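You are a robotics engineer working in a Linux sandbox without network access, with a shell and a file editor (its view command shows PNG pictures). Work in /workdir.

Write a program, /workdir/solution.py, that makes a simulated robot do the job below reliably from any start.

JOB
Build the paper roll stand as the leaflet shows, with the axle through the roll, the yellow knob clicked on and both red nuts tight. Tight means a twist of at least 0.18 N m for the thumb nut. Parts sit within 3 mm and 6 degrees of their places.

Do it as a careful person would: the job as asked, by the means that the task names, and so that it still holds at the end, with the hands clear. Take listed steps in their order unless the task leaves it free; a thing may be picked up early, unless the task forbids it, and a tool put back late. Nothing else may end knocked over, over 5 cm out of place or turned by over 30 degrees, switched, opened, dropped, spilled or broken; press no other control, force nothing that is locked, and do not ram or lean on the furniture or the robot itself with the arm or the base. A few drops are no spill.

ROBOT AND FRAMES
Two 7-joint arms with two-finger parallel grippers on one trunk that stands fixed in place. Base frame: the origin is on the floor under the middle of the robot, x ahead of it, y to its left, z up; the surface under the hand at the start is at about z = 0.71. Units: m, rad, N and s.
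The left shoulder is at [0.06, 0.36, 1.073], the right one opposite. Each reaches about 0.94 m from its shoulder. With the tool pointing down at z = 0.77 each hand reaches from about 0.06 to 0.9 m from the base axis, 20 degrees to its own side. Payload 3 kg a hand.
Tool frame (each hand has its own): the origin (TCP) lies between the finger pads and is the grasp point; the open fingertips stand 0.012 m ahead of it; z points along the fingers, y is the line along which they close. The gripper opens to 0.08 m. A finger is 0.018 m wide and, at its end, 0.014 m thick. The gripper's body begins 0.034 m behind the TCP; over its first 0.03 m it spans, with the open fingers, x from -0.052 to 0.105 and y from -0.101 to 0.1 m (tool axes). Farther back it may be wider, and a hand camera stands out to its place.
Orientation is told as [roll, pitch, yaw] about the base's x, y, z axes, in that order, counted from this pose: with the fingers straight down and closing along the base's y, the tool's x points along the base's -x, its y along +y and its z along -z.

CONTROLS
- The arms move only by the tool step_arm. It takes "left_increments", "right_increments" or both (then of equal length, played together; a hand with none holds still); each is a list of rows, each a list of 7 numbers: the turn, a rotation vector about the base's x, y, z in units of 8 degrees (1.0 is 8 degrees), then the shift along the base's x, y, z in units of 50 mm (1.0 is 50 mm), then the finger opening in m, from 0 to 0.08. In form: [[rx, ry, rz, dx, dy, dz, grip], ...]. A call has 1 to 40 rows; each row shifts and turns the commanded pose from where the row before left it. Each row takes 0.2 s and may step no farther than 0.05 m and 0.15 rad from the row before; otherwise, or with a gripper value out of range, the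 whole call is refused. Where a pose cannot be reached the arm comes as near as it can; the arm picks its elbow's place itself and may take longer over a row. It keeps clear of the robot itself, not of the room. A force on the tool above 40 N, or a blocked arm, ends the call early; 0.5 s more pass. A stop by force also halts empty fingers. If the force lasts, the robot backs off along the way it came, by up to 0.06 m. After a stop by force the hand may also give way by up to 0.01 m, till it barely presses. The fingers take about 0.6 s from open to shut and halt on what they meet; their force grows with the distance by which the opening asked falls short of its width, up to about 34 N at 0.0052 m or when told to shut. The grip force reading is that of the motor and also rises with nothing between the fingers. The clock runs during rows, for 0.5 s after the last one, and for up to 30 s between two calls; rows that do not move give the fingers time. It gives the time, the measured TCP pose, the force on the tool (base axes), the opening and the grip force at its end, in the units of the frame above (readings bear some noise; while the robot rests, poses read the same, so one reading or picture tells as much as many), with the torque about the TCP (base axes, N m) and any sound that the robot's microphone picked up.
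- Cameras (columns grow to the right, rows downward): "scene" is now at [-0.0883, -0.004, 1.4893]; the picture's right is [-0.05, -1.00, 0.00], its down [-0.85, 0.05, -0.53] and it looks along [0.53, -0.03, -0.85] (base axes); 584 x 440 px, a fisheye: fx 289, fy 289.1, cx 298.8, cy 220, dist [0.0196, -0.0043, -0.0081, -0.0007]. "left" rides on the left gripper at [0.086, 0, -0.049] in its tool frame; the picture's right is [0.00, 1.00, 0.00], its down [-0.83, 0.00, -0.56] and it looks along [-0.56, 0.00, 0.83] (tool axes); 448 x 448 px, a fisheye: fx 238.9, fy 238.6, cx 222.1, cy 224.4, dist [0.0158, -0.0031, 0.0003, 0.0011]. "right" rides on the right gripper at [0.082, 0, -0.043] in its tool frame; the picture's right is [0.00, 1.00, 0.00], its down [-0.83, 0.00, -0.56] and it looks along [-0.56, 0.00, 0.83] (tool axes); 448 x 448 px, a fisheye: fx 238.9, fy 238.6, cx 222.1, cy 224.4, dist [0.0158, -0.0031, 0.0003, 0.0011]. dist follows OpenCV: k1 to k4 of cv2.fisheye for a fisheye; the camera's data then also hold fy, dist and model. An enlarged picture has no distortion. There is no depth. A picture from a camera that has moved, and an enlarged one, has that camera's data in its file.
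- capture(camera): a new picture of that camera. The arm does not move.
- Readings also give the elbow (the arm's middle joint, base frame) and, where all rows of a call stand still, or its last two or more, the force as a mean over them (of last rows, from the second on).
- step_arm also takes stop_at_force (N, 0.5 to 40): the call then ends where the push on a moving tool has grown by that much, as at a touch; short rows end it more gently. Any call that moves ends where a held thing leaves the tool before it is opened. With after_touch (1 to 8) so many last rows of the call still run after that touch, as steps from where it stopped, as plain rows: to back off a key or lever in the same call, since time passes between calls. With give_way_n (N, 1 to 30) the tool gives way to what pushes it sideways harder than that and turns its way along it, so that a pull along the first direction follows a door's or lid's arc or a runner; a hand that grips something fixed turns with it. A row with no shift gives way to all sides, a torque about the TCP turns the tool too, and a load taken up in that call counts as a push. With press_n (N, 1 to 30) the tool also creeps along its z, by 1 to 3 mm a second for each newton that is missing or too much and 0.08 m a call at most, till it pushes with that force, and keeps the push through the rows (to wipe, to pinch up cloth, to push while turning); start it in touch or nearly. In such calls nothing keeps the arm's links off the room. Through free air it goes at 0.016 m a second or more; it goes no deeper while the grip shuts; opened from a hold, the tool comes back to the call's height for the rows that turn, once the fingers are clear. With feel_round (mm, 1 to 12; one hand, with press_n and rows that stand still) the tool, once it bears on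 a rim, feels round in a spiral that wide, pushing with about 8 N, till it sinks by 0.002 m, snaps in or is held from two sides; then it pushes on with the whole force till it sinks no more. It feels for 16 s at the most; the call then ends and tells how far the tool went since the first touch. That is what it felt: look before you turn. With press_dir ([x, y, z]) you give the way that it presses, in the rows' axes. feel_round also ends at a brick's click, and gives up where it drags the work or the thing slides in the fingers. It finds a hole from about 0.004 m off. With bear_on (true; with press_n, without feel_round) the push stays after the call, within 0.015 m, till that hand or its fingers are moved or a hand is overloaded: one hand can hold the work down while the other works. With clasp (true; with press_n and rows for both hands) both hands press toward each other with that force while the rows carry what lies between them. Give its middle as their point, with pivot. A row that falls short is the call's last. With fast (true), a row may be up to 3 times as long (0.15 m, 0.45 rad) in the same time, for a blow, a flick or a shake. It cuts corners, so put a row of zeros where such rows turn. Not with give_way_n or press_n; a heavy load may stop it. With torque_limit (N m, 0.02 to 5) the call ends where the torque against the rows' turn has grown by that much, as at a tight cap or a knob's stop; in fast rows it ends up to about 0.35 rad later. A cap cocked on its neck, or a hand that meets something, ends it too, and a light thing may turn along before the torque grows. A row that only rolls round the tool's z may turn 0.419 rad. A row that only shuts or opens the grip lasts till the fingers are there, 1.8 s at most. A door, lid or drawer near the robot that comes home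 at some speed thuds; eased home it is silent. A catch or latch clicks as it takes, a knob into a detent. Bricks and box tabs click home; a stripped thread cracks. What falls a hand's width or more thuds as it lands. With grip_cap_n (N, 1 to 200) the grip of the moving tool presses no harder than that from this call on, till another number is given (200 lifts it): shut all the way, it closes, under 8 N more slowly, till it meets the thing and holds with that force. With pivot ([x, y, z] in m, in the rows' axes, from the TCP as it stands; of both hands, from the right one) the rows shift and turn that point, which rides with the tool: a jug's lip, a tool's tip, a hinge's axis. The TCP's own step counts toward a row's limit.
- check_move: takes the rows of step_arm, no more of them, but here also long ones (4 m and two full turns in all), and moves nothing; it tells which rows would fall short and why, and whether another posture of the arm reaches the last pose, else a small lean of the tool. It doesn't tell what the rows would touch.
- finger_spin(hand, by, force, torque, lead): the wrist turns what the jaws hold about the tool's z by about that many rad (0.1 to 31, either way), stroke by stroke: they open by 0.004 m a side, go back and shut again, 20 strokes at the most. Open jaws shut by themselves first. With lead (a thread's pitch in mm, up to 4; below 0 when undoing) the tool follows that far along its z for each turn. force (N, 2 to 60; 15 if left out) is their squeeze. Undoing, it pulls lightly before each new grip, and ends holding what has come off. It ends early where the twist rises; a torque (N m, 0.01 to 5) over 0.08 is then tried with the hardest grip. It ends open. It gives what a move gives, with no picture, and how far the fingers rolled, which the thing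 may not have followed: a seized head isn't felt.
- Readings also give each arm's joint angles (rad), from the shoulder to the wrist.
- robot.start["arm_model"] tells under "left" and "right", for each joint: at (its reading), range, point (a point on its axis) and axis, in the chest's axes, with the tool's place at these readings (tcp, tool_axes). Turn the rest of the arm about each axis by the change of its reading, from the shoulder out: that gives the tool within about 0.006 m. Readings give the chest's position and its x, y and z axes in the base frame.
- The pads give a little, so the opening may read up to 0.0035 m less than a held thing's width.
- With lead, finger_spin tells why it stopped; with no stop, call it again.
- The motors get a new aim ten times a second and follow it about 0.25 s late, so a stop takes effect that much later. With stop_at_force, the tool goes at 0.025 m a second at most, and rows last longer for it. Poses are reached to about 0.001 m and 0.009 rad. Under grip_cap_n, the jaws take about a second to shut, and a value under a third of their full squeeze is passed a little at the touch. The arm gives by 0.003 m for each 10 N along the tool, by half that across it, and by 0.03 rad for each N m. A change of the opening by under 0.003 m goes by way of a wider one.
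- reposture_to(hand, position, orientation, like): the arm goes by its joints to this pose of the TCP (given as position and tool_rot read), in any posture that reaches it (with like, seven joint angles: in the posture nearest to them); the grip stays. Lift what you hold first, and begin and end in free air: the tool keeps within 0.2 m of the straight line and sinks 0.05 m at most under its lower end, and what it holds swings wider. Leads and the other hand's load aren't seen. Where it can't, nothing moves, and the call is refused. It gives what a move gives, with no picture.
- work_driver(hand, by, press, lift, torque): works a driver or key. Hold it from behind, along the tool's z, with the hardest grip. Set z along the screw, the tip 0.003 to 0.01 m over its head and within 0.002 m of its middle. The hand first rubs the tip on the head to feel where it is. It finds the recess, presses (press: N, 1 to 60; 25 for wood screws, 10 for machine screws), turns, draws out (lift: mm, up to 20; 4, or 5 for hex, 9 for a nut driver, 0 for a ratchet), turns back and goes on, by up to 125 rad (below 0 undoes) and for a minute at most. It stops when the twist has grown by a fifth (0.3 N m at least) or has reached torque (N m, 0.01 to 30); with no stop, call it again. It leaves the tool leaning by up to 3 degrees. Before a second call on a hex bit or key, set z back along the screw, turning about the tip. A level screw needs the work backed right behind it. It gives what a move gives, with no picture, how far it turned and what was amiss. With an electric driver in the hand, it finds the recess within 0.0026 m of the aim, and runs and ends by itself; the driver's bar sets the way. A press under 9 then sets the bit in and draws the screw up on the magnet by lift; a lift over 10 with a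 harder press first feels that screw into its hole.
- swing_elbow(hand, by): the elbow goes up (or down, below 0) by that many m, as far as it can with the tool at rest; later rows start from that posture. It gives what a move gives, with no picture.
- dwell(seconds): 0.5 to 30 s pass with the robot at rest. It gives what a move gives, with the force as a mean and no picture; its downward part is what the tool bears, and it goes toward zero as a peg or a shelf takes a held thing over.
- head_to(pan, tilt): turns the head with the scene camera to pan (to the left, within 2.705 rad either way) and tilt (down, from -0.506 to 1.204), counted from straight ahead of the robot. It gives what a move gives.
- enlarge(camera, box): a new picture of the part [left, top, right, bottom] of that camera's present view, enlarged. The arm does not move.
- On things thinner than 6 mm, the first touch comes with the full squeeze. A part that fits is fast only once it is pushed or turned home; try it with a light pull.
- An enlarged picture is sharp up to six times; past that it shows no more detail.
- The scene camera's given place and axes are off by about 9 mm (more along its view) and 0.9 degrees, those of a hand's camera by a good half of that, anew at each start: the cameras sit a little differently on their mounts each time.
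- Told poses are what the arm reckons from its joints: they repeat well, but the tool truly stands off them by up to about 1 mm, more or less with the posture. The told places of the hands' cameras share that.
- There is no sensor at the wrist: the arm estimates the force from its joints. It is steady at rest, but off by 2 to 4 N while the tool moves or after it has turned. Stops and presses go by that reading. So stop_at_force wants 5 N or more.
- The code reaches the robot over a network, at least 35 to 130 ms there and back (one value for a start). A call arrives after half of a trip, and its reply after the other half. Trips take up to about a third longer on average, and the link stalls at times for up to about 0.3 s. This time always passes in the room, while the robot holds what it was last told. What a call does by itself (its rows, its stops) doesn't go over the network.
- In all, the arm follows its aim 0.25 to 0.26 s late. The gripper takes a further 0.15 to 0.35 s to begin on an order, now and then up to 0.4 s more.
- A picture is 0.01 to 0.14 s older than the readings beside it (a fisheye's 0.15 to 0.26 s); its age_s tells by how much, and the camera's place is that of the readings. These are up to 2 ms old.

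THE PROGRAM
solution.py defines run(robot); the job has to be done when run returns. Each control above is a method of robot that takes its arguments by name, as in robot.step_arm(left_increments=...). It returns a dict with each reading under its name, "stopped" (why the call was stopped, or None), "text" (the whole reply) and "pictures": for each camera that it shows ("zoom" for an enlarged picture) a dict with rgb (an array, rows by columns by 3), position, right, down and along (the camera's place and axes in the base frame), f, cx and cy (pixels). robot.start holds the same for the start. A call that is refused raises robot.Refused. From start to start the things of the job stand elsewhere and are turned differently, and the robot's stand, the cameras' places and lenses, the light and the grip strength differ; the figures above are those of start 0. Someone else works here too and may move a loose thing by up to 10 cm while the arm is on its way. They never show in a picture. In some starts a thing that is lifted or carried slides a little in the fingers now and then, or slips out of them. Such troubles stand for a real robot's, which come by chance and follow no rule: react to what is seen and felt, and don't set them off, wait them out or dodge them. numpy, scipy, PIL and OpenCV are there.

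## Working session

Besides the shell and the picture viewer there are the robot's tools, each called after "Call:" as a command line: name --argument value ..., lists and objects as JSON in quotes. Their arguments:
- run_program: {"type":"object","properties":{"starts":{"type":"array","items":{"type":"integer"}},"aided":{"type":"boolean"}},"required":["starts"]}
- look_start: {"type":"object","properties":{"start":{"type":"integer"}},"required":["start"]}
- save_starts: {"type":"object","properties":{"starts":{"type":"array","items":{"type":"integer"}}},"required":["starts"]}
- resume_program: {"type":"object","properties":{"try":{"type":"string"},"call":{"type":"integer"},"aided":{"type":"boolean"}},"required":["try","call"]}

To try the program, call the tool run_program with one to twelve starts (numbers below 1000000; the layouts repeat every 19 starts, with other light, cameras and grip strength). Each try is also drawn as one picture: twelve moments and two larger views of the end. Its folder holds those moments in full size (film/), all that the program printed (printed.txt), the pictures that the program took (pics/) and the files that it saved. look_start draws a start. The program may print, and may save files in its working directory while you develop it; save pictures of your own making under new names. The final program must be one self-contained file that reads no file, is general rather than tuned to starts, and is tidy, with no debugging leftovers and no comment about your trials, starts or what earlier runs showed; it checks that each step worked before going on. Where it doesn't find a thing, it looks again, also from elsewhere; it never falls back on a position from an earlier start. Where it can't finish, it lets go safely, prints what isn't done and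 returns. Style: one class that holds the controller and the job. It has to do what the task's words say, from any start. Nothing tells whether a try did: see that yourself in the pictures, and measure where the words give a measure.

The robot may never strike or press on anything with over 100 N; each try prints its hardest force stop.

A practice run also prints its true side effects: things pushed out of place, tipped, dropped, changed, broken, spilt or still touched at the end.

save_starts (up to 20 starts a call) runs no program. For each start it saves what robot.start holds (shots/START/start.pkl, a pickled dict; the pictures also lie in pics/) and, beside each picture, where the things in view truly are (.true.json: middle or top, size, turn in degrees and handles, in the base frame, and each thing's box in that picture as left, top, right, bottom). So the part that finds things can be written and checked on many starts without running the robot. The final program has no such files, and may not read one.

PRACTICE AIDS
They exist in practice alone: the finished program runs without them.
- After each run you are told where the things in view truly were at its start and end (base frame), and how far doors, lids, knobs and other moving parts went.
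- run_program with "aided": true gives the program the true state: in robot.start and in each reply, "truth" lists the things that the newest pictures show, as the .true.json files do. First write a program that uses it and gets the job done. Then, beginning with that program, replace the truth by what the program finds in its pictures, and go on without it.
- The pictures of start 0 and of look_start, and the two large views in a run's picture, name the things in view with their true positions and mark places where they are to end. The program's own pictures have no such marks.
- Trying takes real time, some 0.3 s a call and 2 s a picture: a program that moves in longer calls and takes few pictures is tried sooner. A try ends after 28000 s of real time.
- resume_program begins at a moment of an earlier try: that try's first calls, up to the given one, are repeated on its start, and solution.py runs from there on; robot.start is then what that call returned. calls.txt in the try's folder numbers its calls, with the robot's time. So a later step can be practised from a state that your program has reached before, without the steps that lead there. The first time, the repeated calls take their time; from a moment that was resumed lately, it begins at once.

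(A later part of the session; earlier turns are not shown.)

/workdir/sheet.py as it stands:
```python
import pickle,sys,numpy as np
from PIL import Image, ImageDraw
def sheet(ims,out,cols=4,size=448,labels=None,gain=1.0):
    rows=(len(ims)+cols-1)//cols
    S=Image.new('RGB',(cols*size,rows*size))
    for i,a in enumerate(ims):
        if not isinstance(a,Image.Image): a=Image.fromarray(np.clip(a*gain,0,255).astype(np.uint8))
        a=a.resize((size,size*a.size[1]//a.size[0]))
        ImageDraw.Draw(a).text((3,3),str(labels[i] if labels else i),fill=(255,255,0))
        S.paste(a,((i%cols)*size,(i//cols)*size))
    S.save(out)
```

```bash
cd /workdir && cat src/40_job.py src/90_run.py
```

```text
    # ------------------------------------------------------------ the job

    def survey(self):
        self.where.clear()
        for hand in HANDS:
            self.park(hand)
        self.search("right", "board")
        self.park("right")
        self.calibrate()
        self.search("right", *FORKS, "small tray", *SMALL)
        self.park("right")
        self.search("left", "ledge", "bar", "axle", "roll", "large tray")
        self.park("left")
        for name in ("ledge", "bar", "roll"):
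            self.point_right(name)
        self.home = dict(self.where)

    def hand_over(self, name):
        """The right hand offers a side piece so that the left can grip it from its forked end."""
        face_down = self.in_hand["right"][2, 2] > 0
        offer = at(0.45, -0.04, TABLE + 0.16) @ turn("z", 90) @ turn("y", -45) @ turn("x", 180 * face_down)
        grasp = FORK_GRASPS[int(face_down)]
        self.go("right", self.bring("right", offer))
        self.set_grip("left", 0.074)
        self.go("left", self.where[name] @ grasp @ at(z=-0.06))
        self.measure({"left": self.corners(name)}, {name: LOOSE})
        self.move("left", self.where[name] @ grasp @ at(z=-0.035), speed=0.1)
        self.measure({"left": self.corners(name)}, {name: LOOSE / 2})
        if not self.creep("left", self.where[name] @ grasp):
            raise RuntimeError("the left hand bumped into the side piece")
        self.close_on("left", name)
        self.let_go("right", 0.08)
        self.park("right")

    def mount_fork(self, name):
        if self.held["left"] != name:
            self.fetch("right", name, at(0.016, 0, 0.0085) @ down())
            self.hand_over(name)
        taken = [seat[0, 3] for seat in self.riders("board").values()]
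        slots = [at(x, SLOT_Y * MM) for x in (-SLOT_X * MM, SLOT_X * MM) if x not in taken]
        slots.sort(key=lambda slot: apart(self.where["board"] @ slot, at(0.06, 0.36, TABLE))[0])
        seats = [slot @ turn("z", yaw) @ turn("y", -90) for slot in slots for yaw in (0, 180)]
        poses = [self.bring("left", self.where["board"] @ seat @ at(0.019)) for seat in seats]
        order = sorted(range(len(seats)), key=lambda i: (i // 2, self.heading("left", poses[i])[2]))
        seat = seats[order[self.choose("left", [poses[i] for i in order], ["board"])]]

        def target(gap=0.019):
            return self.where["board"] @ seat @ at(gap)

        self.go("left", self.bring("left", target(0.04)))
        self.measure({"left": self.corners("board")}, {name: HELD * 1.5, "board": BOARD})
        self.move("left", self.bring("left", target()), speed=0.05)
        self.line_up("left", target, {name: HELD, "board": BOARD / 2}, {"left": self.corners(name)}, [[-0.015, 0, 0]])
        self.press("left", 10, 2.4)
        if self.on_board(name)[2, 3] > 0.012:
            self.press("left", 12, feel_round=4)
        self.press("left", 12, 1)
        if self.on_board(name)[2, 3] > 0.003:
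            raise RuntimeError(f"the {name} does not go down into its slot")
        self.let_go("left", 0.04)
        self.measure({"left": self.corners(name)}, {name: LOOSE / 2, "board": BOARD / 2})
        self.confirm(name, seat, [[0, 0, 0], [0.04, 0, 0]])

    def plan_slide(self):
        """A way for the board to lie crosswise between the trays, studs toward the robot, and what is in it."""
        board, footprint = self.where["board"], [box(-150, 150, -75, 75, -99, 99)]
        walls = np.vstack([self.corners(name) for name in ("large tray", "small tray", "ledge")])[::3]
        small = np.array([self.where[name][:3, 3] for name in SMALL])
        depth = self.where["large tray"][0, 3]
        middle = (self.corners("large tray")[:, 1].min() + self.corners("small tray")[:, 1].max()) / 2
        plans = []
        for x, y, yaw, early in product(depth + np.arange(-0.09, 0.02, 0.015), middle + np.arange(-0.05, 0.051, 0.01),
                                        (-90, -80, -100), (1.0, 3.0)):
            shift, angle = np.array([x, y, board[2, 3]]) - board[:3, 3], wrap(yaw - yaw_of(board))
            way = [at(*shift * min(t * early, 1)) @ board @ turn("z", angle * max(1 - (1 - t) * (1 + early) / 2, 0))
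                   for t in np.linspace(0, 1, 25)]
            gaps = np.array([distance(footprint, carry(inv(pose), np.vstack([small, walls]))) for pose in way[2::2]])
            hindering = [name for name, gap in zip(SMALL, gaps.min(0)) if gap < 0.03]
            cost = (-10 * min(gaps[:, len(SMALL):].min(), 0.02) + 0.02 * len(hindering) + 0.001 * abs(yaw + 90)
                    + 0.3 * abs(x - depth + 0.02) + 0.1 * abs(y - middle) + 5 * max(self.stretch(way[-1]) - 0.74, 0))
            plans.append((cost, way, hindering))
        return min(plans, key=lambda plan: plan[0])[1:]

    @staticmethod
    def stretch(board):
        """How far the left arm has to reach for the farther slot."""
        slots = carry(board, [[s * SLOT_X * MM, SLOT_Y * MM, 0] for s in (-1, 1)])
        return np.linalg.norm(slots[:, :2] - [0.06, 0.36], axis=1).max()

    def put_aside(self, name):
        """Moves a nut or the knob out of the way."""
        self.park("left")
        self.fetch("right", name, at(z=0.016) @ down())
        self.put_down("right")
        self.measure({"right": self.around(name)}, {name: UPRIGHT})

    def turn_board(self):
        """Slides the board round by its mounted side piece, so that both hands can work on the axle's ends."""
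        if self.held["right"]:
            self.put_aside(self.held["right"])
        for _ in range(3):
            if abs(wrap(yaw_of(self.where["board"]) + 90)) < 18 and self.stretch(self.where["board"]) < 0.765:
                return
            way, hindering = self.plan_slide()
            for name in hindering:
                self.put_aside(name)
            self.park("right")
            name, seat = next(iter(self.riders("board").items()))
            lengths = []
            for grasp in FORK_GRASPS:
                yaws = np.array([self.heading("left", pose @ seat @ grasp)[::2] for pose in way])
                free = (yaws[:, 1] < WRIST) & (np.abs(np.diff(yaws[:, 0], prepend=yaws[0, 0])) < 90)
                lengths.append(np.cumprod(free).sum())
            self.grasp("left", name, FORK_GRASPS[np.argmax(lengths)], LOOSE / 2)
            self.doubted.add("board")
            grip = inv(way[0]) @ at(z=0.0005) @ self.aim["left"]
            route = self.route("left", [pose @ grip for pose in way[:max(lengths)]], 0.012)
            try:
                arrived = self.play({"left": route + route[-1:] * 2}, stop_at_force=16)
            finally:
                self.where["board"] = self.where[name] @ inv(seat)
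            self.let_go("left", 0.09)
            self.measure({"left": self.corners("board")}, {"board": BOARD * 2}, 0.012)
            if not arrived:
                raise RuntimeError("the board caught on something")
        raise RuntimeError("the board does not come round")

    def point_right(self, name):
        """Counts a part whose ends are alike as pointing the way the board does."""
        if self.where[name][1, 0] > 0:
            self.where[name] = self.where[name] @ turn("z", 180)

    def axle_pose(self, tip, rise=0.0):
        """The axle in line with the roll, its tip at that place along it."""
        return level(self.where["roll"]) @ at(tip - AXLE, 0, rise)

    def watch_axle(self):
        self.watch("right", carry(self.where["roll"], [-0.15, 0, 0.02]), [65, 75, 55, 90], 0.44, 60)

    def aim_axle(self):
        """Brings the axle's tip before the roll. The left hand sights along it, the right watches from the side."""
        def both():
            return np.vstack([self.corners("axle"), self.around("roll", -0.05, size=0.04)])

        self.point_right("roll")
        self.go("left", self.bring("left", self.axle_pose(-0.125, 0.05)))
        self.watch_axle()
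        self.measure({"left": None, "right": both()}, {"axle": HELD, "roll": LYING / 3}, 0.01)
        self.move("left", *(self.bring("left", self.axle_pose(tip)) for tip in (-0.125, -0.115)), speed=0.05)
        self.line_up("left", lambda: self.axle_pose(-0.115), {"axle": HELD, "roll": doubt(0.5, 1, 1, 0.2, 0.2, 0.2)},
                     {"left": self.around("axle", 0.15, size=0.03), "right": both()}, [[AXLE, 0, 0]], 0.001)

    def push_axle(self):
        """Pushes the axle through the roll in stages, making sure that the roll stays where it is."""
        for tip in (-0.09, -0.05, 0.12):
            if tip > carry(inv(self.where["roll"]) @ self.where["axle"], [AXLE, 0, 0])[0]:
                through = self.creep("left", self.bring("left", self.axle_pose(tip)), 0.04)
                before = self.where["roll"]
                self.measure({"right": self.corners("roll")}, {"roll": doubt(4, 1, 1, 0.2, 0.2, 0.2)})
                if not through or apart(before, self.where["roll"])[0] > 0.006:
                    raise RuntimeError("the axle does not go through the roll")
                self.note_axle()
        self.creep("left", self.bring("left", self.axle_pose(AXLE - AXLE_X, -0.003)))
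        self.let_go("left", 0.08)
        self.measure({"left": self.corners("axle")}, {"axle": LOOSE / 2, "roll": LYING / 2})
        self.where["roll"] = level(self.where["roll"])
        self.note_axle()

    def thread_roll(self):
        """Puts the axle through the roll as that lies on its tray, till it stands out alike at both ends."""
        if not self.held["left"]:
            self.watch("left", self.where["roll"][:3, 3], [-90, -60, 0], 0.24, 30)
            self.measure({"left": self.corners("roll")}, {"roll": LYING / 2})
            if not self.riders("roll"):
                self.point_right("roll")
            off, angle = apart(self.where["roll"], self.home["roll"])
            if off > 0.04 or angle > 12:
                self.lay_right("left", "roll")
        by_head = at(-0.0115, 0, 0.002) @ down(0, -12)
        if not self.riders("roll"):
            self.fetch("left", "axle", by_head)
            self.aim_axle()
            self.push_axle()
        elif abs(self.riders("roll")["axle"][0, 3] + AXLE_X) > 0.003:
            self.grasp("left", "axle", by_head, LYING / 2)
            self.watch_axle()
            self.push_axle()
        self.park("right")

    def mount_roll(self):
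        if self.held["left"] != "roll":
            self.thread_roll()
            self.fetch("left", "roll", at(0.015, 0, 0.003) @ down())

        def target(height=0.129):
            """The roll over the stand, with equal room to the side piece for its end and for the axle's head."""
            shift = np.clip(-(self.mounted["axle"][1][0, 3] + 0.125) / 2, -0.002, 0.002)
            return self.where["board"] @ at(shift, SLOT_Y * MM, height)

        self.go("left", self.bring("left", target(0.145)))
        self.watch("right", carry(self.where["board"], [0.06, 0.035, 0.07]), [45, 60, 30, 75], 0.3, 52)
        cameras = {"left": None, "right": np.vstack([self.corners(name) for name in ("axle", *FORKS)])}
        self.measure(cameras, {"roll": HELD, "board": BOARD})
        self.line_up("left", target, {"roll": HELD, "board": BOARD / 2}, cameras, ENDS, 0.001)
        if not self.creep("left", self.bring("left", target(AXLE_Z - 0.002))):
            raise RuntimeError("the axle does not go down into the side pieces")
        self.let_go("left", 0.07)
        self.where["axle"] = at(z=0.005) @ self.where["axle"]
        self.mounted["axle"] = "roll", inv(self.where["roll"]) @ self.where["axle"]
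        self.measure(cameras, {"roll": LOOSE / 2, "axle": LOOSE / 2, "board": BOARD / 2})
        for name, height in (("axle", AXLE_Z), ("roll", AXLE_Z - 0.0035)):
            self.confirm(name, at(self.on_board(name)[0, 3], SLOT_Y * MM, height), [[0, 0, 0], [0.1, 0, 0]])
        self.park("right")

    def slide(self, hand, x, **options):
        """Moves what the hand holds along the board to that place; tells whether it got there untouched."""
        along = x - self.on_board(self.held[hand])[0, 3]
        return self.creep(hand, at(*self.where["board"][:3, 0] * along) @ self.aim[hand], **options)

    def mount_knob(self):
        """The left hand holds the axle by its head while the right pushes the knob on."""
        self.park("left")
        self.fetch("right", "knob", at(z=0.017) @ down(0, -15))

        def target(gap=0.018):
            return self.where["axle"] @ at(AXLE + gap) @ turn("y", 90)

        self.go("right", self.bring("right", at(z=0.04) @ target(0.03)))
        self.move("right", self.bring("right", target()), speed=0.1)
        facing = yaw_of(self.where["board"]) + 90
        self.watch("left", target()[:3, 3], [facing, facing - 15, facing - 30, facing - 45], 0.27, 55)
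        tip = self.around("axle", AXLE + 0.012, size=0.035)
        self.measure({"right": None, "left": tip}, {"knob": HELD, "board": BOARD})
        self.line_up("right", target, {"knob": HELD / 2, "axle": ALONG}, {"right": tip, "left": tip},
                     [[0, 0, 0]], 0.0007)
        self.grasp("left", "axle", at(-0.0165) @ down(0, -30), ALONG)
        self.slide("left", -AXLE_X + 0.001, speed=0.01)
        for beyond in (0.002, 0.005, 0.008, None):
            free = beyond and self.slide("right", AXLE_X - beyond, speed=0.012, force=15)
            if self.reading.get("heard") and self.on_board("knob")[0, 3] < AXLE_X + 0.005:
                break
            if not free:
                raise RuntimeError("the knob does not click on")
        self.mounted["axle"] = "board", at(-AXLE_X, SLOT_Y * MM, AXLE_Z)
        self.mounted["knob"] = "board", at(AXLE_X, SLOT_Y * MM, AXLE_Z) @ turn("y", 90)
        self.let_go("right", 0.04)
        self.slide("left", -AXLE_X, speed=0.01)
        self.let_go("left", 0.04)
        self.follow(self.where)
        self.park("right")

    def centre_roll(self):
        """Slides the roll along its axle to the middle of the stand."""
        for _ in range(3):
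            self.watch("left", self.where["roll"][:3, 3], [0, -15, -30], 0.26, 40)
            self.measure({"left": self.corners("axle")}, {"roll": ALONG, "board": BOARD / 2})
            self.confirm("roll", at(self.on_board("roll")[0, 3], SLOT_Y * MM, AXLE_Z - 0.0035), ENDS)
            if abs(self.on_board("roll")[0, 3]) < 0.0017:
                return
            self.grasp("left", "roll", at(0.015, 0, 0.003) @ down(), ALONG / 2)
            self.creep("left", at(z=0.002) @ self.aim["left"])
            self.slide("left", 0, speed=0.01)
            self.let_go("left", 0.07)
        raise RuntimeError("the roll does not stay in the middle")

    def mount_ledge(self):
        if not self.held["left"]:
            self.point_right("ledge")
            self.fetch("left", "ledge", at(-0.025, 0, 0.014) @ down())
        forks = sorted(FORKS, key=lambda name: self.mounted[name][1][0, 3])

        def target(height=PRONG_Z + 0.005):
            """The ledge with its windows over the prongs, however the side pieces lean."""
            left, right = (carry(self.where[name], [PRONG_Z, 0, 0]) for name in forks)
            yaw = np.degrees(np.arctan2(*(right - left)[1::-1]))
            return at(*((left + right) / 2 + [0, 0, height - PRONG_Z])) @ turn("z", yaw)

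        self.go("left", self.bring("left", target(PRONG_Z + 0.028)))
        self.watch("right", carry(self.where["board"], [0.1, 0.035, 0.08]), [45, 60, 30, 75], 0.27, 52)
        self.measure({"left": None, "right": None}, {"ledge": HELD * 1.5, "board": BOARD})
        self.move("left", self.bring("left", target()), speed=0.05)
        leaning = doubt(0.3, 0.5, 0.5, 0.3, 0.7, 0.3)
        self.line_up("left", target, {"ledge": HELD, "fork1": leaning, "fork2": leaning},
                     {"left": None, "right": self.around(forks[1], 0.07, size=0.05)}, ENDS, 0.0008)
        self.creep("left", at(z=LEDGE_Z - PRONG_Z - 0.006) @ self.aim["left"], 0.01, 6)
        if self.on_board("ledge")[2, 3] > LEDGE_Z + 0.004:
            raise RuntimeError("the ledge does not go down over the prongs")
        self.let_go("left", 0.07)
        self.measure({"left": None, "right": None}, {"ledge": LOOSE / 2, "board": BOARD / 2})
        self.confirm("ledge", at(0, SLOT_Y * MM, LEDGE_Z), ENDS)

    def mount_bar(self):
        """Held by its end, clear of the stand, the bar goes over the far stud first and then over the near one."""
        far, near = [[STUD_X * MM, 0, 0]], [[-STUD_X * MM, 0, 0]]
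        if not self.held["left"]:
            self.point_right("bar")
            self.fetch("left", "bar", at(-0.136, 0, 0.0155) @ down(180, 50))

        def target(height, tilt=1.5):
            return self.where["board"] @ at(STUD_X * MM, STUD_Y * MM, height) @ turn("y", tilt) @ at(-STUD_X * MM)

        self.go("left", self.bring("left", target(STUD_Z + 0.05)))
        self.watch("right", carry(target(STUD_Z), far[0]), [45, 60, 30, 75], 0.2, 40)
        self.measure({"left": None, "right": None}, {"bar": HELD, "board": BOARD}, 0.01)
        self.move("left", self.bring("left", target(STUD_Z + 0.012)), speed=0.05)
        cameras = {"left": None, "right": self.around("bar", 0.12, size=0.035)}
        spreads = {"bar": HELD / 2, "board": BOARD / 2}
        self.line_up("left", lambda: target(STUD_Z + 0.008), spreads, cameras, far)
        self.creep("left", at(z=-0.012) @ self.aim["left"], 0.01, 6)
        self.line_up("left", lambda: target(STUD_Z - 0.004), spreads, cameras, near, 0.0007)
        self.creep("left", at(z=-0.008) @ self.aim["left"], 0.01, 6)
        self.creep("left", self.bring("left", target(0.0015, 0.2)), 0.01, 6)
        if carry(self.on_board("bar"), near)[0, 2] > 0.012:
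            raise RuntimeError("the bar does not go down over the studs")
        self.let_go("left", 0.05, 0.01)
        self.where["bar"] = target(0, 0)
        self.measure({"left": None, "right": None}, {"bar": doubt(1, 1, 1, 0.1, 0.5, 0.3), "board": BOARD / 2})
        self.confirm("bar", at(0, STUD_Y * MM), ENDS)

    def at_stud(self, side, height, yaw):
        """A pose on the axis of the left or right stud, turned from facing the stand."""
        return self.where["board"] @ at(-SIDE[side] * STUD_X * MM, STUD_Y * MM, height) @ turn("z", 90 + yaw)

    def start_nut(self, name, side):
        """Sets a nut on a stud and gives it a first turn."""
        self.park("left")
        self.fetch("right", name, at(z=0.016) @ down())

        def target():
            return self.at_stud(side, STUD_Z + 0.012, STROKES[side][0])

        self.go("right", self.bring("right", at(z=0.02) @ target()))
        self.measure({"right": None}, {"board": BOARD})
        self.move("right", self.bring("right", target()), speed=0.05)
        self.line_up("right", target, {name: HELD / 2, "board": BOARD / 2},
                     {"right": self.around(name, z=-0.015, size=0.045)}, [[0, 0, 0]], 0.0004)
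        self.creep("right", at(z=-0.01) @ self.aim["right"])
        self.press("right", 5, 1)
        self.press("right", 4, 0.6, [self.bring("right", self.where[name] @ turn("z", -10 * k)) for k in range(1, 6)])
        if self.on_board(name)[2, 3] > STUD_Z - 0.003:
            self.press("right", 6, 1, feel_round=3)
        if self.on_board(name)[2, 3] > STUD_Z - 0.003:
            raise RuntimeError(f"the {name} does not go over its stud")
        self.let_go("right", 0, 0.008)
        self.mounted[name] = "board", inv(self.where["board"]) @ self.at_stud(side, self.on_board(name)[2, 3], 0)

    def nut_grasp(self, name, hand, share=0.0):
        """The tool pose on a mounted nut, at that share of a stroke."""
        height = 0.012 + max(self.on_board(name)[2, 3], 0.014) - 0.0006 * share
        return self.at_stud(hand, height, np.interp(share, (0, 1), STROKES[hand])) @ down()

    def spin(self, name, hand, strokes):
        """Winds a nut on, with a grip so light that the fingers slip once it is seated."""
        self.move(hand, self.nut_grasp(name, hand), settle=1)
        poses = [self.aim[hand] @ turn("z", 24 * k) for k in range(4)]
        stroke = [0.0, *poses[1:], poses[3], 0.036, *poses[2::-1], poses[0]]
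        if not self.play({hand: stroke * strokes}, grip_cap_n=10):
            raise RuntimeError(f"the {name} cannot be turned")

    def wrench(self, name, hand):
        """Turns a nut in small steps with the hardest grip until it resists; returns the twist that it took."""
        self.move(hand, self.nut_grasp(name, hand), settle=1)
        self.set_grip(hand, 0.0)
        openings, twists = [], [0.0, 0.0]
        for _ in range(12):
            if not self.play({hand: [self.aim[hand] @ turn("z", 6)] * 2}) or self.opening(hand) < 0.022:
                raise RuntimeError(f"the {name} cannot be turned")
            openings.append(self.opening(hand))
            twists.append(self.reading[hand + "_wrist_torque"][2])
            forced_open = openings[-1] - min(openings) > 0.0007 and twists[-1] > 0.3
            if forced_open or np.mean(twists[-3:]) > 0.42:
                break
        self.set_grip(hand, 0.036)
        return twists[-1] - self.reading[hand + "_wrist_torque"][2]

    def tighten(self, name, hand):
        """Runs a nut down to the bar and turns it on until it takes well over the twist that is asked for."""
        self.park(OTHER[hand])
        self.set_grip(hand, 0.04)
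        if apart(self.aim[hand], self.nut_grasp(name, hand))[0] > 0.02:
            self.go(hand, at(z=0.025) @ self.nut_grasp(name, hand))
            self.measure({hand: None}, {"board": BOARD})
            self.creep(hand, self.nut_grasp(name, hand))
        for _ in range(10):
            self.measure({hand: self.around(name, size=0.04)},
                         {name: doubt(0.2, 0.2, 2, 0.1, 0.1, 0.1), "board": BOARD / 2})
            height = self.on_board(name)[2, 3]
            self.mounted[name] = "board", inv(self.where["board"]) @ self.at_stud(hand, height, 0)
            self.spin(name, hand, 8 if height > 0.0125 else 4)
            if height < 0.013 and self.wrench(name, hand) > 0.26:
                self.move(hand, at(z=0.04) @ self.aim[hand])
                return
        raise RuntimeError(f"the {name} does not get tight")

    def attempt(self, step, *arguments):
        """Does a step, recovering and trying again if it goes wrong; tells whether it worked."""
        for trial in range(6):
            try:
                if trial:
                    self.recover()
                step(*arguments)
                return True
            except (RuntimeError, self.robot.Refused) as trouble:
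                print(f"Trouble: {trouble}.")
        return False

    def clear_hands(self):
        for hand in HANDS:
            if self.held[hand]:
                self.put_down(hand)
            self.park(hand)

    def build(self):
        steps = [("finding the parts", self.survey),
                 ("the first side piece", self.mount_fork, "fork1"),
                 ("turning the board", self.turn_board),
                 ("the second side piece", self.mount_fork, "fork2"),
                 ("the roll on its axle", self.mount_roll),
                 ("the knob", self.mount_knob),
                 ("centring the roll", self.centre_roll),
                 ("the ledge", self.mount_ledge),
                 ("the bar", self.mount_bar),
                 ("setting on the right nut", self.start_nut, "nut1", "right"),
                 ("tightening the right nut", self.tighten, "nut1", "right"),
                 ("setting on the left nut", self.start_nut, "nut2", "left"),
                 ("tightening the left nut", self.tighten, "nut2", "left")]
        while steps and self.attempt(*steps[0][1:]):
            steps.pop(0)
        self.attempt(self.clear_hands)
        print("Not done: " + ", ".join(step[0] for step in steps) + "." if steps else "The stand is built.")


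def run(robot):
    StandBuilder(robot).build()
```

```bash
cd /workdir && cat dev.py t.py build.py ed.py fs.py ps.py off.py kin.py lint.py
```

```text
# ---- development hooks
import pickle, time, traceback, base64, zlib, sys, builtins
np.set_printoptions(precision=2, suppress=True, linewidth=170)
LOG=[]
def log(*a): LOG.append(' '.join(map(str,a)))
def print(*a): log('>>>',*a); builtins.print(*a)
def show(T): return f'{np.round(T[:3,3]*1000,1)} {np.round(Rotation.from_matrix(T[:3,:3]).as_euler("xyz",degrees=True),1)}'
def overlay(view, evidence):
    im=np.clip(view.rgb*min(2.0,150/np.percentile(view.rgb,75)),0,255).astype(np.uint8).copy()
    for e in evidence:
        if e.view is view:
            for u,t in zip(e.pixels,e.trust): cv2.circle(im,(int(u[0]*16),int(u[1]*16)),14,(0,255,0) if t>.5 else (255,0,255),-1,cv2.LINE_AA,4)
    return im
STATE=None
class Spy:
    def __init__(s,r): s.r=r; s.start=r.start; s.Refused=r.Refused; s.n=0; s.felt=[]
    def __getattr__(s,k):
        f=getattr(s.r,k)
        def g(**a):
            s.n+=1
            r=f(**a); s.felt.append({x:y for x,y in r.items() if x.endswith(('opening','torque'))})
            opts={x:y for x,y in a.items() if 'increments' not in x and y!=200 and x not in('position','orientation','like')}
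            if k=='check_move' and 'fall short' in r['text']: log(f' #{s.n} check:',r['text'][:260].replace('\n',' '))
            if k not in('capture','enlarge','check_move') and (opts or r.get('stopped') or r.get('heard') or 'out of reach' in r['text']):
                hs=[h for h in HANDS if h+'_increments' in a or a.get('hand')==h]
                extra=[l for l in r['text'].split('\n') if not l.startswith(('left_','right_','time_s','chest','head pan','truth','left joints','right joints'))]
                log(f' #{s.n} t={r["time_s"]:.0f} {k} {opts}',*[f'{h[0]} {np.array(r[h+"_position"])*1000} F{np.array(r[h+"_contact_force"]).round(1)} T{np.array(r[h+"_wrist_torque"])} o{r[h+"_opening"]*1000:.1f}'+(str(np.array(r[h+'_joint angles'])) if k=='reposture_to' else '') for h in hs],' '.join(extra)[:400])
            return r
        return g
class Dev(StandBuilder):
    views=[]; n=0; quiet=False; fits=[]; skip=0
    def __init__(self,robot):
        robot=Spy(robot); self.stepno=0
        if STATE:
            self.__dict__.update(pickle.loads(zlib.decompress(base64.b64decode(STATE)))); robot.n=self.calls
            self.robot=robot; Dev.skip=self.stepno; self.stepno=0
        else: super().__init__(robot)
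    def mark(self,label):
        d={k:v for k,v in self.__dict__.items() if k not in('robot','evidence')}; d['calls']=self.robot.n
        d['lens']={h:{k:v for k,v in l.items() if k!='rgb'} for h,l in self.lens.items()}
        d['reading']={k:v for k,v in self.reading.items() if k not in('pictures','text','arm_model')}
        pickle.dump(d,open(f'mark_{label}.pkl','wb')); log(f'== {label} call {self.robot.n} t={self.reading["time_s"]:.0f}')
    def attempt(self,step,*a):
        if self.stepno<Dev.skip: self.stepno+=1; return True
        def traced(*a):
            try: step(*a)
            except Exception as e: log('!!',[f'{f.name}:{f.lineno}' for f in traceback.extract_tb(e.__traceback__)[1:]]); raise
        log('== begin',step.__name__,a)
        r=super().attempt(traced,*a); self.stepno+=1
        if r: self.mark(f'{self.stepno}')
        return r
    def recover(self):
        Dev.troubles=getattr(Dev,'troubles',0)+1; self.mark(f'T{Dev.troubles}'); log('recover',self.held,self.doubted); super().recover(); log('recovered',self.held)
    def look(self,*a,**k):
        v=super().look(*a,**k); v.index=len(self.views); self.views.append(v); return v
    def spot(self,view,name,*a,**k):
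        self.quiet=True; self.tried=[]; r=super().spot(view,name,*a,**k); self.quiet=False
        log(' spot',name,'view',view.index,show(self.where[name]) if r else None,' '.join(sorted(self.tried)[::-1][:8])); return r
    tried=[]
    def confirm(self,name,seat,marks):
        log('  seat',name,show(inv(seat)@self.on_board(name))); super().confirm(name,seat,marks)
    def line_up(self,hand,target,spreads,cameras,marks,*a):
        super().line_up(hand,target,spreads,cameras,marks,*a); log('  lined',((carry(target(),marks)-carry(self.where[self.held[hand]],marks))*1000).ravel())
    def wrench(self,name,hand):
        self.robot.felt=[]; r=super().wrench(name,hand); f=[(x[hand+'_opening']*1000,x[hand+'_wrist_torque'][2]) for x in self.robot.felt[2:]]
        log('  wrench',f'{self.on_board(name)[2,3]*1000:.1f}',*np.array(f).T,round(r,2)); return r
    def examine(self,hand,name,guesses):
        self.quiet=True; self.tried=[]; first=len(self.views)
        try: r=super().examine(hand,name,guesses)
        finally: self.quiet=False
        log(' examine',name,'views',first,r,show(self.where[name]),' '.join(t[:4] for t in self.tried[1::2]))
        self.fit(self.views[-2:],{name:LOOSE/100},0.003); return r
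    def measure(self,cameras,spreads,*a):
        before=dict(self.where); self.quiet=True; first=len(self.fits); got=[]
        self.got=got
        try: super().measure(cameras,spreads,*a)
        finally:
            self.quiet=False; self.got=None
            log(f' meas {first+1}-{len(self.fits)} #{self.robot.n}',' | '.join(f'{n} '+'/'.join(f'{g[n]:.2f}' for g in got if n in g)+f' {show(inv(before[n])@self.where[n])}' for n in spreads))
    got=None
    def fit(self,views,spreads,*a,**k):
        before=dict(self.where); corr=dict(self.correction); self.evidence=[]
        r=super().fit(views,spreads,*a,**k)
        if self.quiet and self.got is None and self.evidence: self.tried.append(f'{list(r.values())[0]:.2f}*{np.mean([*self.evidence[0].filled,0]):.1f}')
        if self.got is not None or not self.quiet:
            Dev.n+=1
            if self.got is not None: self.got.append(r)
            else: log(f' fit {Dev.n} #{self.robot.n} v{[v.index for v in views]}',' | '.join(f'{n} {r[n]:.2f} {show(inv(before[n])@self.where[n])}' for n in r),[round(float(self.agreement([e for e in self.evidence if e.view is v])),2) for v in views])
            cv2.imwrite(f'fit{Dev.n:03d}.jpg',np.hstack([overlay(v,self.evidence) for v in views])[:,:,::-1])
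            self.fits.append(dict(views=[v.index for v in views],spreads=spreads,a=a,k=k,where=before,corr=corr,mounted=dict(self.mounted),held=dict(self.held),reading={k:v for k,v in self.reading.items() if k.endswith(('position','rot','opening'))}))
        return r
    def dump(self):
        open('log.txt','w').write('\n'.join(LOG)+'\n')
        for v in self.views:
            v.contrast=None; v.lens={k:x for k,x in v.lens.items() if k!='rgb'}; v.rgb=cv2.imencode('.jpg',v.rgb,[1,97,cv2.IMWRITE_JPEG_SAMPLING_FACTOR,cv2.IMWRITE_JPEG_SAMPLING_FACTOR_444])[1]
        pickle.dump(dict(views=self.views,fits=self.fits,where=self.where,corr=self.correction,mount=self.mount),open('log.pkl','wb'))
def run(robot):
    s=Dev(robot)
    try: main(s)
    except Exception: print(traceback.format_exc(limit=-3))
    s.dump()
def main(s):
    s.build()
"build.py            -> final solution.py;  build.py MAIN.py [mark.pkl] -> dev build (optionally resuming from a saved state)"
import sys,glob,base64,zlib,pickle
files=sorted(glob.glob('/workdir/src/[0-9]*.py'))
if len(sys.argv)>1: files=[f for f in files if not f.endswith('90_run.py')]
s=''.join(open(f).read() for f in files)
if len(sys.argv)>1:
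    s+='\n'+open('/workdir/dev.py').read()+'\n'+open('/workdir/'+sys.argv[1]).read()
    if len(sys.argv)>2:
        d=open(sys.argv[2],'rb').read(); s+=f'\nSTATE={base64.b64encode(zlib.compress(d))!r}\n'; print('resume at call',pickle.loads(d)['calls'])
open('/workdir/solution.py','w').write(s)
def sub(f,a,b,n=1):
    s=open(f).read(); assert s.count(a)>=1,(f,a); assert n!=1 or s.count(a)==1,(f,a,s.count(a)); open(f,'w').write(s.replace(a,b))
def cut(f,a,b,new):
    s=open(f).read(); i=s.index(a); j=s.index(b,i) if b else len(s); open(f,'w').write(s[:i]+new+s[j:])
H,B,F,J=['/workdir/src/'+x for x in('10_head.py','20_body.py','30_find.py','40_job.py')]
"fs.py RUN n1 n2 ... -> tmp/a.png of fit overlays"
import sys,cv2,numpy as np
from sheet import sheet
ims=[];lab=[]
for n in sys.argv[2:]:
    im=cv2.imread(f'runs/{sys.argv[1]}/fit{int(n):03d}.jpg')[:,:,::-1]
    for i in range(im.shape[1]//448): ims.append(im[:,i*448:i*448+448]); lab.append(n)
sheet(ims,'tmp/a.png',min(4,len(ims)),448,lab)
"ps.py RUN fits(a,b) views(a,b) -> tmp/a.png"
exec(open('off.py').read())
r='runs/'+sys.argv[1]; ims=[]; lab=[]
for n in filter(None,sys.argv[2].split(',')):
    im=cv2.imread(f'{r}/fit{int(n):03d}.jpg')[:,:,::-1]
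    for i in range(im.shape[1]//448): ims.append(im[:,i*448:i*448+448]); lab.append('f'+n)
if len(sys.argv)>3:
    s,l=load(r)
    for n in sys.argv[3].split(','):
        if int(n)<len(l['views']): ims.append(overlay(l['views'][int(n)],[])); lab.append('v'+n)
sheet(ims,'tmp/a.png',min(4,len(ims)),448 if len(ims)<5 else 360,lab)
"offline helpers: load source + logs"
import glob,pickle,json,sys,types
exec(''.join(open(f).read() for f in sorted(glob.glob('/workdir/src/[0-9]*.py')))+'\n'+open('/workdir/dev.py').read())
from sheet import sheet
print=builtins.print
START=pickle.load(open('/workdir/shots/0/start.pkl','rb'))
def load(path):
    l=pickle.load(open(path+'/log.pkl','rb'))
    for v in l['views']:
        if v.rgb.ndim<3: v.rgb=cv2.imdecode(v.rgb,1)
        v.contrast=contrast_image(v.rgb)
    s=StandBuilder(types.SimpleNamespace(start=START))
    return s,l
def refit(s,l,n,spreads=None):
    f=l['fits'][n-1]; s.where=dict(f['where']); s.correction=dict(f['corr']); s.mounted=dict(f.get('mounted',{})); s.held=dict(f.get('held',s.held)); s.reading=f.get('reading',s.reading)
    return s.fit([l['views'][i] for i in f['views']],spreads or f['spreads'],*f['a'],**f['k'])
def truth(n):
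    T={}
    for c in ('left','right','scene'):
        cur=json.load(open(f'/workdir/shots/{n%19}/pics/000_{c}.true.json'))['things']
        for t in cur: T[(t['name'],tuple(t['centre']))]=t
    return list(T.values())
def tune(name,make,p,cases,steps=(.6,.3,.15)):
    "coordinate descent on shape parameters; cases = [(run,[fit numbers])]"
    L=[(load('runs/'+r),ns) for r,ns in cases]
    def score(p):
        SHAPES[name].solids=make(**p); tot=0
        for (s,l),ns in L:
            for n in ns:
                refit(s,l,n)
                for e in s.evidence:
                    if e.name.startswith(name): tot+=(e.strength*np.exp(-.5*(e.places/np.maximum(1,.00025*e.scale)[:,None])**2)).max(1)@e.length/e.length.sum()
        return tot
    best=score(p); print(name,round(best,3),p)
    for st in steps:
        for k in p:
            for sg in (1,-1):
                moved=False
                while (sc:=score(q:={**p,k:round(p[k]+sg*st,2)}))>best: best,p,moved=sc,q,True
                if moved: break
        print(name,round(best,3),p)
import numpy as np,pickle,json
exec(open('lib0.py').read())
st=pickle.load(open('shots/0/start.pkl','rb')); AM=st['arm_model']; CH=np.array([0,0,1.073])
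def rod(a,t):
    K=np.array([[0,-a[2],a[1]],[a[2],0,-a[0]],[-a[1],a[0],0]]); return np.eye(3)+np.sin(t)*K+(1-np.cos(t))*K@K
def fk(h,q):
    m=AM[h]; R=np.eye(3); t=CH.copy(); ax=[];pt=[]
    for a,p,d in zip(np.array(m['axis']),np.array(m['point']),q-np.array(m['at'])):
        a=a/np.linalg.norm(a); ax.append(R@a); pt.append(R@p+t); Q=rod(a,d); t=t+R@(p-Q@p); R=R@Q
    return R@m['tcp']+t,R@np.array(m['tool_axes']).T,np.array(ax),np.array(pt)
def ik(h,p,R,q,it=60):
    lo,hi=np.array(AM[h]['range']).T; lo=lo+.05; hi=hi-.05; q=np.array(q,float); mid=(lo+hi)/2; mid[1]=0; mid[3]=2
    for i in range(it):
        P,Q,ax,pt=fk(h,q); e=np.r_[p-P,.3*cv2.Rodrigues(R@Q.T)[0].ravel()]
        J=np.vstack([np.cross(ax,P-pt).T,.3*ax.T]); Ji=J.T@np.linalg.inv(J@J.T+1e-4*np.eye(6))
        u=(q-mid)/(hi-lo)*2
        dq=Ji@e+(np.eye(7)-Ji@J)@(-.1*u**3-.05*q*[0,0,1,0,0,0,0])*(i<it-15); q=np.clip(q+dq*min(1,.4/abs(dq).max()),lo,hi)
    return q,np.linalg.norm(e),pt
def best(h,p,R):
    out=[]
    for q7 in (-2.5,-.8,1):
        for q5 in (-1,0,1):
            q,e,pt=ik(h,np.array(p),R,[0,0,0,2,q5,1,q7])
            if e<1e-3:
                lo,hi=np.array(AM[h]['range']).T; out.append((np.min(np.minimum(q-lo,hi-q)),q,pt))
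    return max(out,key=lambda o:o[0]) if out else None
def lean(az,phi):
    "tool points down and toward azimuth az, leaning phi, camera on that side (top)"
    return Rz((az+180)*D)@Ry(phi*D)@R0
np.set_printoptions(precision=2,suppress=True,linewidth=150)
"poor man's lint: undefined names/attributes, unused things, long lines"
import ast,builtins,re,sys
src=open('/workdir/solution.py').read(); t=ast.parse(src)
for i,l in enumerate(src.split('\n'),1):
    if len(l)>120: print('long',i,l.strip()[:60])
stores={n.id for n in ast.walk(t) if isinstance(n,ast.Name) and isinstance(n.ctx,ast.Store)}|{n.name for n in ast.walk(t) if isinstance(n,(ast.FunctionDef,ast.ClassDef,ast.ExceptHandler))}|{n.arg for n in ast.walk(t) if isinstance(n,ast.arg)}|{(a.asname or a.name) for n in ast.walk(t) if isinstance(n,(ast.Import,ast.ImportFrom)) for a in n.names}
loads={n.id for n in ast.walk(t) if isinstance(n,ast.Name) and isinstance(n.ctx,ast.Load)}
print('undefined',loads-stores-set(dir(builtins)))
attrs={n.attr for n in ast.walk(t) if isinstance(n,ast.Attribute)}
print('unused',stores-loads-attrs-{'_','run','__init__',None})
own={n.attr for n in ast.walk(t) if isinstance(n,ast.Attribute) and isinstance(n.value,ast.Name) and n.value.id=='self'}
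made={n.attr for n in ast.walk(t) if isinstance(n,ast.Attribute) and isinstance(n.ctx,ast.Store)}|{n.name for n in ast.walk(t) if isinstance(n,ast.FunctionDef)}
print('no attr',own-made); print(src.count('\n'),'lines')
```

```bash
cd /workdir && ls runs | tail -15; ls runs/026* | head -40; for d in runs/026*; do echo $d; grep -c . $d/log.txt; done
```

```text
024_start6
024_start7
025_start0
026_start1
026_start10
026_start11
026_start12
026_start13
026_start14
026_start2
026_start3
026_start4
026_start7
026_start8
026_start9
runs/026_start1:
calls.txt
film
film.png
fit001.jpg
fit002.jpg
fit003.jpg
fit004.jpg
fit005.jpg
fit006.jpg
fit007.jpg
fit008.jpg
fit009.jpg
fit010.jpg
fit011.jpg
fit012.jpg
fit013.jpg
fit014.jpg
fit015.jpg
fit016.jpg
fit017.jpg
fit018.jpg
fit019.jpg
fit020.jpg
fit021.jpg
fit022.jpg
fit023.jpg
fit024.jpg
fit025.jpg
fit026.jpg
fit027.jpg
fit028.jpg
fit029.jpg
fit030.jpg
fit031.jpg
fit032.jpg
fit033.jpg
fit034.jpg
fit035.jpg
fit036.jpg
runs/026_start1
197
runs/026_start10
256
runs/026_start11
120
runs/026_start12
195
runs/026_start13
79
runs/026_start14
214
runs/026_start2
224
runs/026_start3
210
runs/026_start4
312
runs/026_start7
243
runs/026_start8
134
runs/026_start9
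260
```

```bash
cd /workdir && grep -n -A28 "begin start_nut ('nut2'" runs/026_start7/log.txt | cut -c1-260; echo; grep -n -A45 "begin mount_knob" runs/026_start10/log.txt | cut -c1-230
```

```text
159:== begin start_nut ('nut2', 'left')
160- meas 132-132 #366 nut2 0.87 [2.4 2.9 0.3] [0.1 0.  0. ]
161- meas 133-133 #368 nut2 0.86 [ 0.6  0.2 -0. ] [0. 0. 0.]
162- #370 t=624 step_arm {'stop_at_force': 9} r [ 406.2 -322.8  732.8] F[-0.3 -0.6 -0.3] T[-0.07 -0.18 -0.07] o45.5 stopped in row 8 (right hand): the force on the tool changed by as much as was asked; the commanded pose now lies on the row's line, as far alon
163-!! ['start_nut:1439', 'fetch:1030', 'take:1010']
164->>> Trouble: the right hand met something on its way to the nut2.
165-== T1 call 370 t=624
166-recover {'left': None, 'right': None} {'nut2'}
167- #371 t=627 dwell {'seconds': 2} 
168- #378 t=641 reposture_to {'hand': 'right'} r [ 420.  -360.2 1059.8] F[-3.2  1.5 -1. ] T[ 0.   -0.45  0.04] o80.1[ 0.   -0.4  -0.    2.48  0.    1.33  0.  ] 
169- spot nut2 view 98 [ 401. -327.  727.] [-0.7 -1.   0. ] 0.85*1.0 0.84*1.0 0.73*1.0 0.71*0.9 0.70*0.9 0.68*0.9 0.67*1.0 0.67*1.0
170- examine nut2 views 99 True [ 404.8 -324.4  716.6] [-0.5  0.4  0. ] 0.86 0.78 0.44 0.50 0.47 0.54 0.40 0.40 0.47 0.44 0.39 0.38 0.42 0.42
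171- fit 134 #386 v[99, 100] nut2 0.86 [0. 0. 0.] [-0.  0.  0.] [0.85, 0.86]
172-recovered {'left': None, 'right': None}
173- meas 135-135 #390 nut2 0.88 [-0.3 -0.2 -0.3] [ 0. -0. -0.]
174- meas 136-136 #392 nut2 0.85 [-0.5  0.1 -0.8] [ 0. -0. -0.]
175- #394 t=663 step_arm {'stop_at_force': 9} r [ 403.5 -325.   734. ] F[-0.9  1.8  1.6] T[ 0.06 -0.02 -0.11] o45.0 stopped in row 7 (right hand): the force on the tool changed by as much as was asked; the commanded pose now lies on the row's line, as far alon
176-!! ['start_nut:1439', 'fetch:1030', 'take:1010']
177->>> Trouble: the right hand met something on its way to the nut2.
178-== T2 call 394 t=663
179-recover {'left': None, 'right': None} {'nut2'}
180- #395 t=665 dwell {'seconds': 2} 
181- spot nut2 view 103 [ 401.5 -326.8  726.8] [-0.3 -2.2  0. ] 0.86*1.0 0.84*1.0 0.74*1.0 0.71*0.9 0.69*1.0 0.69*0.9 0.68*0.9 0.67*1.0
182- examine nut2 views 104 True [ 404.9 -324.9  716.5] [-0.7  0.4  0. ] 0.85 0.76 0.48 0.49 0.44 0.56 0.40 0.40 0.53 0.40 0.40 0.37 0.46 0.38
183- fit 137 #411 v[104, 105] nut2 0.85 [-0.  0. -0.] [-0.  0.  0.] [0.85, 0.86]
184-recovered {'left': None, 'right': None}
185- meas 138-138 #415 nut2 0.87 [-1.1 -0.5 -0.4] [0. 0. 0.]
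186- meas 139-139 #417 nut2 0.87 [-0.1 -0.  -0.5] [-0. -0.  0.]
187- #419 t=697 step_arm {'stop_at_force': 9} r [ 404.6 -325.   733.7] F[ 1.6  1.  -0.6] T[ 0.09  0.18 -0.06] o45.0 stopped in row 7 (right hand): the force on the tool changed by as much as was asked; the commanded pose now lies on the row's line, as far alon

82:== begin mount_knob ()
83- #180 t=283 reposture_to {'hand': 'left'} l [ 419.8  360.3 1060.2] F[ 1.6  0.1 -0.6] T[ 0.38  0.49 -0.14] o71.6[ 0.   -0.4  -0.    2.48 -0.    1.33  0.01] 
84- #186 t=297 reposture_to {'hand': 'right'} r [ 419.9 -360.  1059.9] F[ 1.5 -1.6 -0.1] T[ 0.29  0.28 -0.11] o46.1[ 0.   -0.4   0.    2.48 -0.    1.33  0.  ] 
85- meas 72-72 #189 knob 0.85 [2.2 2.  1.2] [ 0.  0. -0.]
86- meas 73-73 #191 knob 0.84 [-0.1 -0.4  0. ] [ 0.  0. -0.]
87- #193 t=309 step_arm {'stop_at_force': 9} r [ 447.2 -351.6  732.4] F[ 1.2 -3.4 -0.1] T[ 0.43  0.2  -0.1 ] o46.1 
88- #198 t=329 reposture_to {'hand': 'right'} r [ 419.8 -359.5 1060.1] F[ 0.9 -3.8  3.4] T[ 0.28  0.64 -0.13] o26.7[-0.   -0.4   0.    2.48  0.    1.33 -0.  ] 
89- meas 74-76 #206 knob 0.82/0.78/0.82 [-1.9  1.8 -0.7] [1.6 3.  0.1] | board 0.81/0.81 [3.2 1.8 0.2] [ 0.1  0.4 -0.2]
90- meas 77-79 #208 knob 0.79/0.73/0.79 [-0.7  0.3  0.4] [ 0.2  0.5 -0. ] | axle 0.57/0.57/0.58 [-0.   0.6  0.8] [-0.  -0.2  0.2]
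91- meas 80-82 #211 knob 0.78/0.74/0.78 [ 0.  0. -0.] [-0.  0.  0.] | axle 0.55/0.49/0.57 [-0.  0.  0.] [-0.  0.  0.]
92-!! ['mount_knob:1346', 'line_up:1607', 'line_up:1052', 'measure:1620', 'measure:950']
93->>> Trouble: the axle is not where it was.
94-== T1 call 211 t=346
95-recover {'left': None, 'right': 'knob'} {'axle'}
96- #212 t=350 dwell {'seconds': 2} 
97- spot board view 59 [568.5 -26.6 730. ] [ -0.    0.  -93.6] 0.89*0.9 0.56*0.6 0.39*0.4
98- meas 83-83 #225 board 0.89 [-0.8  0.7  0.3] [ 0.1 -0.  -0.1]
99-recovered {'left': None, 'right': 'knob'}
100- meas 84-86 #235 knob 0.77/0.79/0.78 [ 1.3 -0.2 -0.5] [ 0.3 -0.7  0. ] | board 0.79/0.79 [2.6 0.8 0.1] [-0.   0.5 -0.1]
101- meas 87-89 #237 knob 0.74/0.70/0.77 [0. 0. 0.] [-0.  0. -0.] | axle 0.54/0.54/0.53 [ 0.  0. -0.] [-0.  0.  0.]
102-!! ['mount_knob:1346', 'line_up:1607', 'line_up:1052', 'measure:1620', 'measure:950']
103->>> Trouble: the axle is not where it was.
104-== T2 call 237 t=394
105-recover {'left': None, 'right': 'knob'} {'axle'}
106- #238 t=397 dwell {'seconds': 2} 
107- spot board view 65 [568.2 -26.7 729.8] [ -0.    0.  -93.6] 0.89*0.9 0.57*0.6 0.40*0.4
108- meas 90-90 #251 board 0.89 [-0.8  1.2  0.6] [ 0.  -0.  -0.1]
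109-recovered {'left': None, 'right': 'knob'}
110- meas 91-93 #261 knob 0.82/0.80/0.82 [-0.1  0.1  0.3] [-0.2 -0.1  0. ] | board 0.80/0.80 [ 2.7  0.7 -0.3] [-0.   0.5 -0.1]
111- meas 94-96 #263 knob 0.79/0.74/0.79 [-0.8  0.3  0.4] [ 0.1  0.5 -0. ] | axle 0.58/0.57/0.58 [-0.1  0.6  0.8] [-0.  -0.1  0.2]
112- meas 97-99 #267 knob 0.78/0.76/0.78 [0. 0. 0.] [-0.  0.  0.] | axle 0.54/0.53/0.55 [0. 0. 0.] [ 0.  0. -0.]
113-!! ['mount_knob:1346', 'line_up:1607', 'line_up:1052', 'measure:1620', 'measure:950']
114->>> Trouble: the axle is not where it was.
115-== T3 call 267 t=444
116-recover {'left': None, 'right': 'knob'} {'axle'}
117- #268 t=448 dwell {'seconds': 2} 
118- spot board view 73 [568.2 -26.7 729.9] [ -0.    0.  -93.6] 0.89*0.9 0.55*0.6 0.39*0.4
119- meas 100-100 #280 board 0.89 [-0.7  0.9  0.3] [ 0.1 -0.  -0.1]
120-recovered {'left': None, 'right': 'knob'}
121- meas 101-103 #289 knob 0.77/0.78/0.77 [ 0.9 -0.3 -0.6] [ 0.3 -0.7  0. ] | board 0.80/0.80 [ 2.4  0.8 -0. ] [-0.   0.5 -0.1]
122- meas 104-106 #291 knob 0.74/0.68/0.77 [-0.7  0.1  0.5] [ 0.   0.4 -0. ] | axle 0.56/0.44/0.42 [0.1 0.6 0.8] [-0.  -0.1  0.1]
123- meas 107-109 #294 knob 0.77/0.75/0.77 [ 0.  0. -0.] [-0.  0. -0.] | axle 0.55/0.52/0.55 [ 0. -0.  0.] [ 0.  0. -0.]
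124-!! ['mount_knob:1346', 'line_up:1607', 'line_up:1052', 'measure:1620', 'measure:950']
125->>> Trouble: the axle is not where it was.
126-== T4 call 294 t=491
127-recover {'left': None, 'right': 'knob'} {'axle'}
```

```bash
cd /workdir && sed -n 162p runs/026_start7/log.txt; sed -n 175p runs/026_start7/log.txt; sed -n 187,215p runs/026_start7/log.txt | cut -c1-420; python3 fs.py 026_start10 74 77 80 87 && cp tmp/a.png tmp/b.png && python3 fs.py 026_start7 132 133 134 136
```

```text
 #370 t=624 step_arm {'stop_at_force': 9} r [ 406.2 -322.8  732.8] F[-0.3 -0.6 -0.3] T[-0.07 -0.18 -0.07] o45.5 stopped in row 8 (right hand): the force on the tool changed by as much as was asked; the commanded pose now lies on the row's line, as far along as the tool got
 #394 t=663 step_arm {'stop_at_force': 9} r [ 403.5 -325.   734. ] F[-0.9  1.8  1.6] T[ 0.06 -0.02 -0.11] o45.0 stopped in row 7 (right hand): the force on the tool changed by as much as was asked; the commanded pose now lies on the row's line, as far along as the tool got
 #419 t=697 step_arm {'stop_at_force': 9} r [ 404.6 -325.   733.7] F[ 1.6  1.  -0.6] T[ 0.09  0.18 -0.06] o45.0 stopped in row 7 (right hand): the force on the tool changed by as much as was asked; the commanded pose now lies on the row's line, as far along as the tool got
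!! ['start_nut:1439', 'fetch:1030', 'take:1010']
>>> Trouble: the right hand met something on its way to the nut2.
== T3 call 419 t=697
recover {'left': None, 'right': None} {'nut2'}
 #420 t=700 dwell {'seconds': 2} 
 spot nut2 view 108 [ 401.4 -327.2  726.2] [-0.6 -2.1  0. ] 0.86*1.0 0.85*1.0 0.73*1.0 0.70*1.0 0.70*0.9 0.70*0.9 0.70*0.8 0.69*1.0
 examine nut2 views 109 True [ 405.  -324.7  716.4] [-0.7  0.4  0. ] 0.86 0.77 0.45 0.48 0.45 0.56 0.40 0.45 0.55 0.50 0.40 0.43 0.47 0.43
 fit 140 #434 v[109, 110] nut2 0.86 [0. 0. 0.] [-0.  0.  0.] [0.86, 0.85]
recovered {'left': None, 'right': None}
 meas 141-141 #439 nut2 0.88 [-1.5 -0.4 -0.4] [0. 0. 0.]
 meas 142-142 #442 nut2 0.87 [ 0.2 -0.  -0.5] [ 0. -0.  0.]
 #444 t=732 step_arm {'stop_at_force': 9} r [ 404.1 -324.7  734. ] F[-1.3  0.1  1.3] T[-0.08 -0.17  0.19] o45.0 stopped in row 8 (right hand): the force on the tool changed by as much as was asked; the commanded pose now lies on the row's line, as far along as the tool got
!! ['start_nut:1439', 'fetch:1030', 'take:1010']
>>> Trouble: the right hand met something on its way to the nut2.
== T4 call 444 t=732
recover {'left': None, 'right': None} {'nut2'}
 #445 t=734 dwell {'seconds': 2} 
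 spot nut2 view 113 [ 400.5 -327.2  727.4] [-0.8 -0.1  0. ] 0.86*1.0 0.84*1.0 0.73*1.0 0.73*0.9 0.72*0.9 0.72*0.9 0.69*1.0 0.68*0.8
 examine nut2 views 114 True [ 405.  -324.9  716.2] [-0.7  0.3  0. ] 0.86 0.77 0.46 0.52 0.44 0.51 0.44 0.41 0.52 0.48 0.46 0.43 0.44 0.43
 fit 143 #459 v[114, 115] nut2 0.86 [0. 0. 0.] [-0.  0.  0.] [0.86, 0.86]
recovered {'left': None, 'right': None}
 meas 144-144 #463 nut2 0.86 [-1.3 -0.6 -0.5] [0. 0. 0.]
 meas 145-145 #465 nut2 0.87 [ 0.1  0.3 -0.3] [ 0. -0.  0.]
 #467 t=764 step_arm {'stop_at_force': 9} r [ 404.7 -325.   731.9] F[-0.6 -1.8 -0.7] T[-0.09 -0.06  0.  ] o45.0 
 meas 146-146 #471 board 0.78 [ 1.  -0.2  0.4] [ 0.2 -0.1 -0.4]
 meas 147-149 #474 nut2 0.84/0.86/0.89 [ 7.7  0.1 -1.9] [-1.8 -0.4  0. ] | board 0.78/0.78 [-0.3  0.6  0.1] [-0.  -0.  -0.1]
 meas 150-152 #476 nut2 0.84/0.88/0.88 [0.3 0.1 0.1] [-0.2 -0.1  0. ] | board 0.80/0.80 [-0.   0.1  0.2] [-0.1  0.  -0.1]
 meas 153-155 #478 nut2 0.86/0.88/0.88 [ 0.2  0.2 -0. ] [-0.1 -0.1  0. ] | board 0.78/0.78 [-0.   0.1  0. ] [-0.  0.  0.]
```

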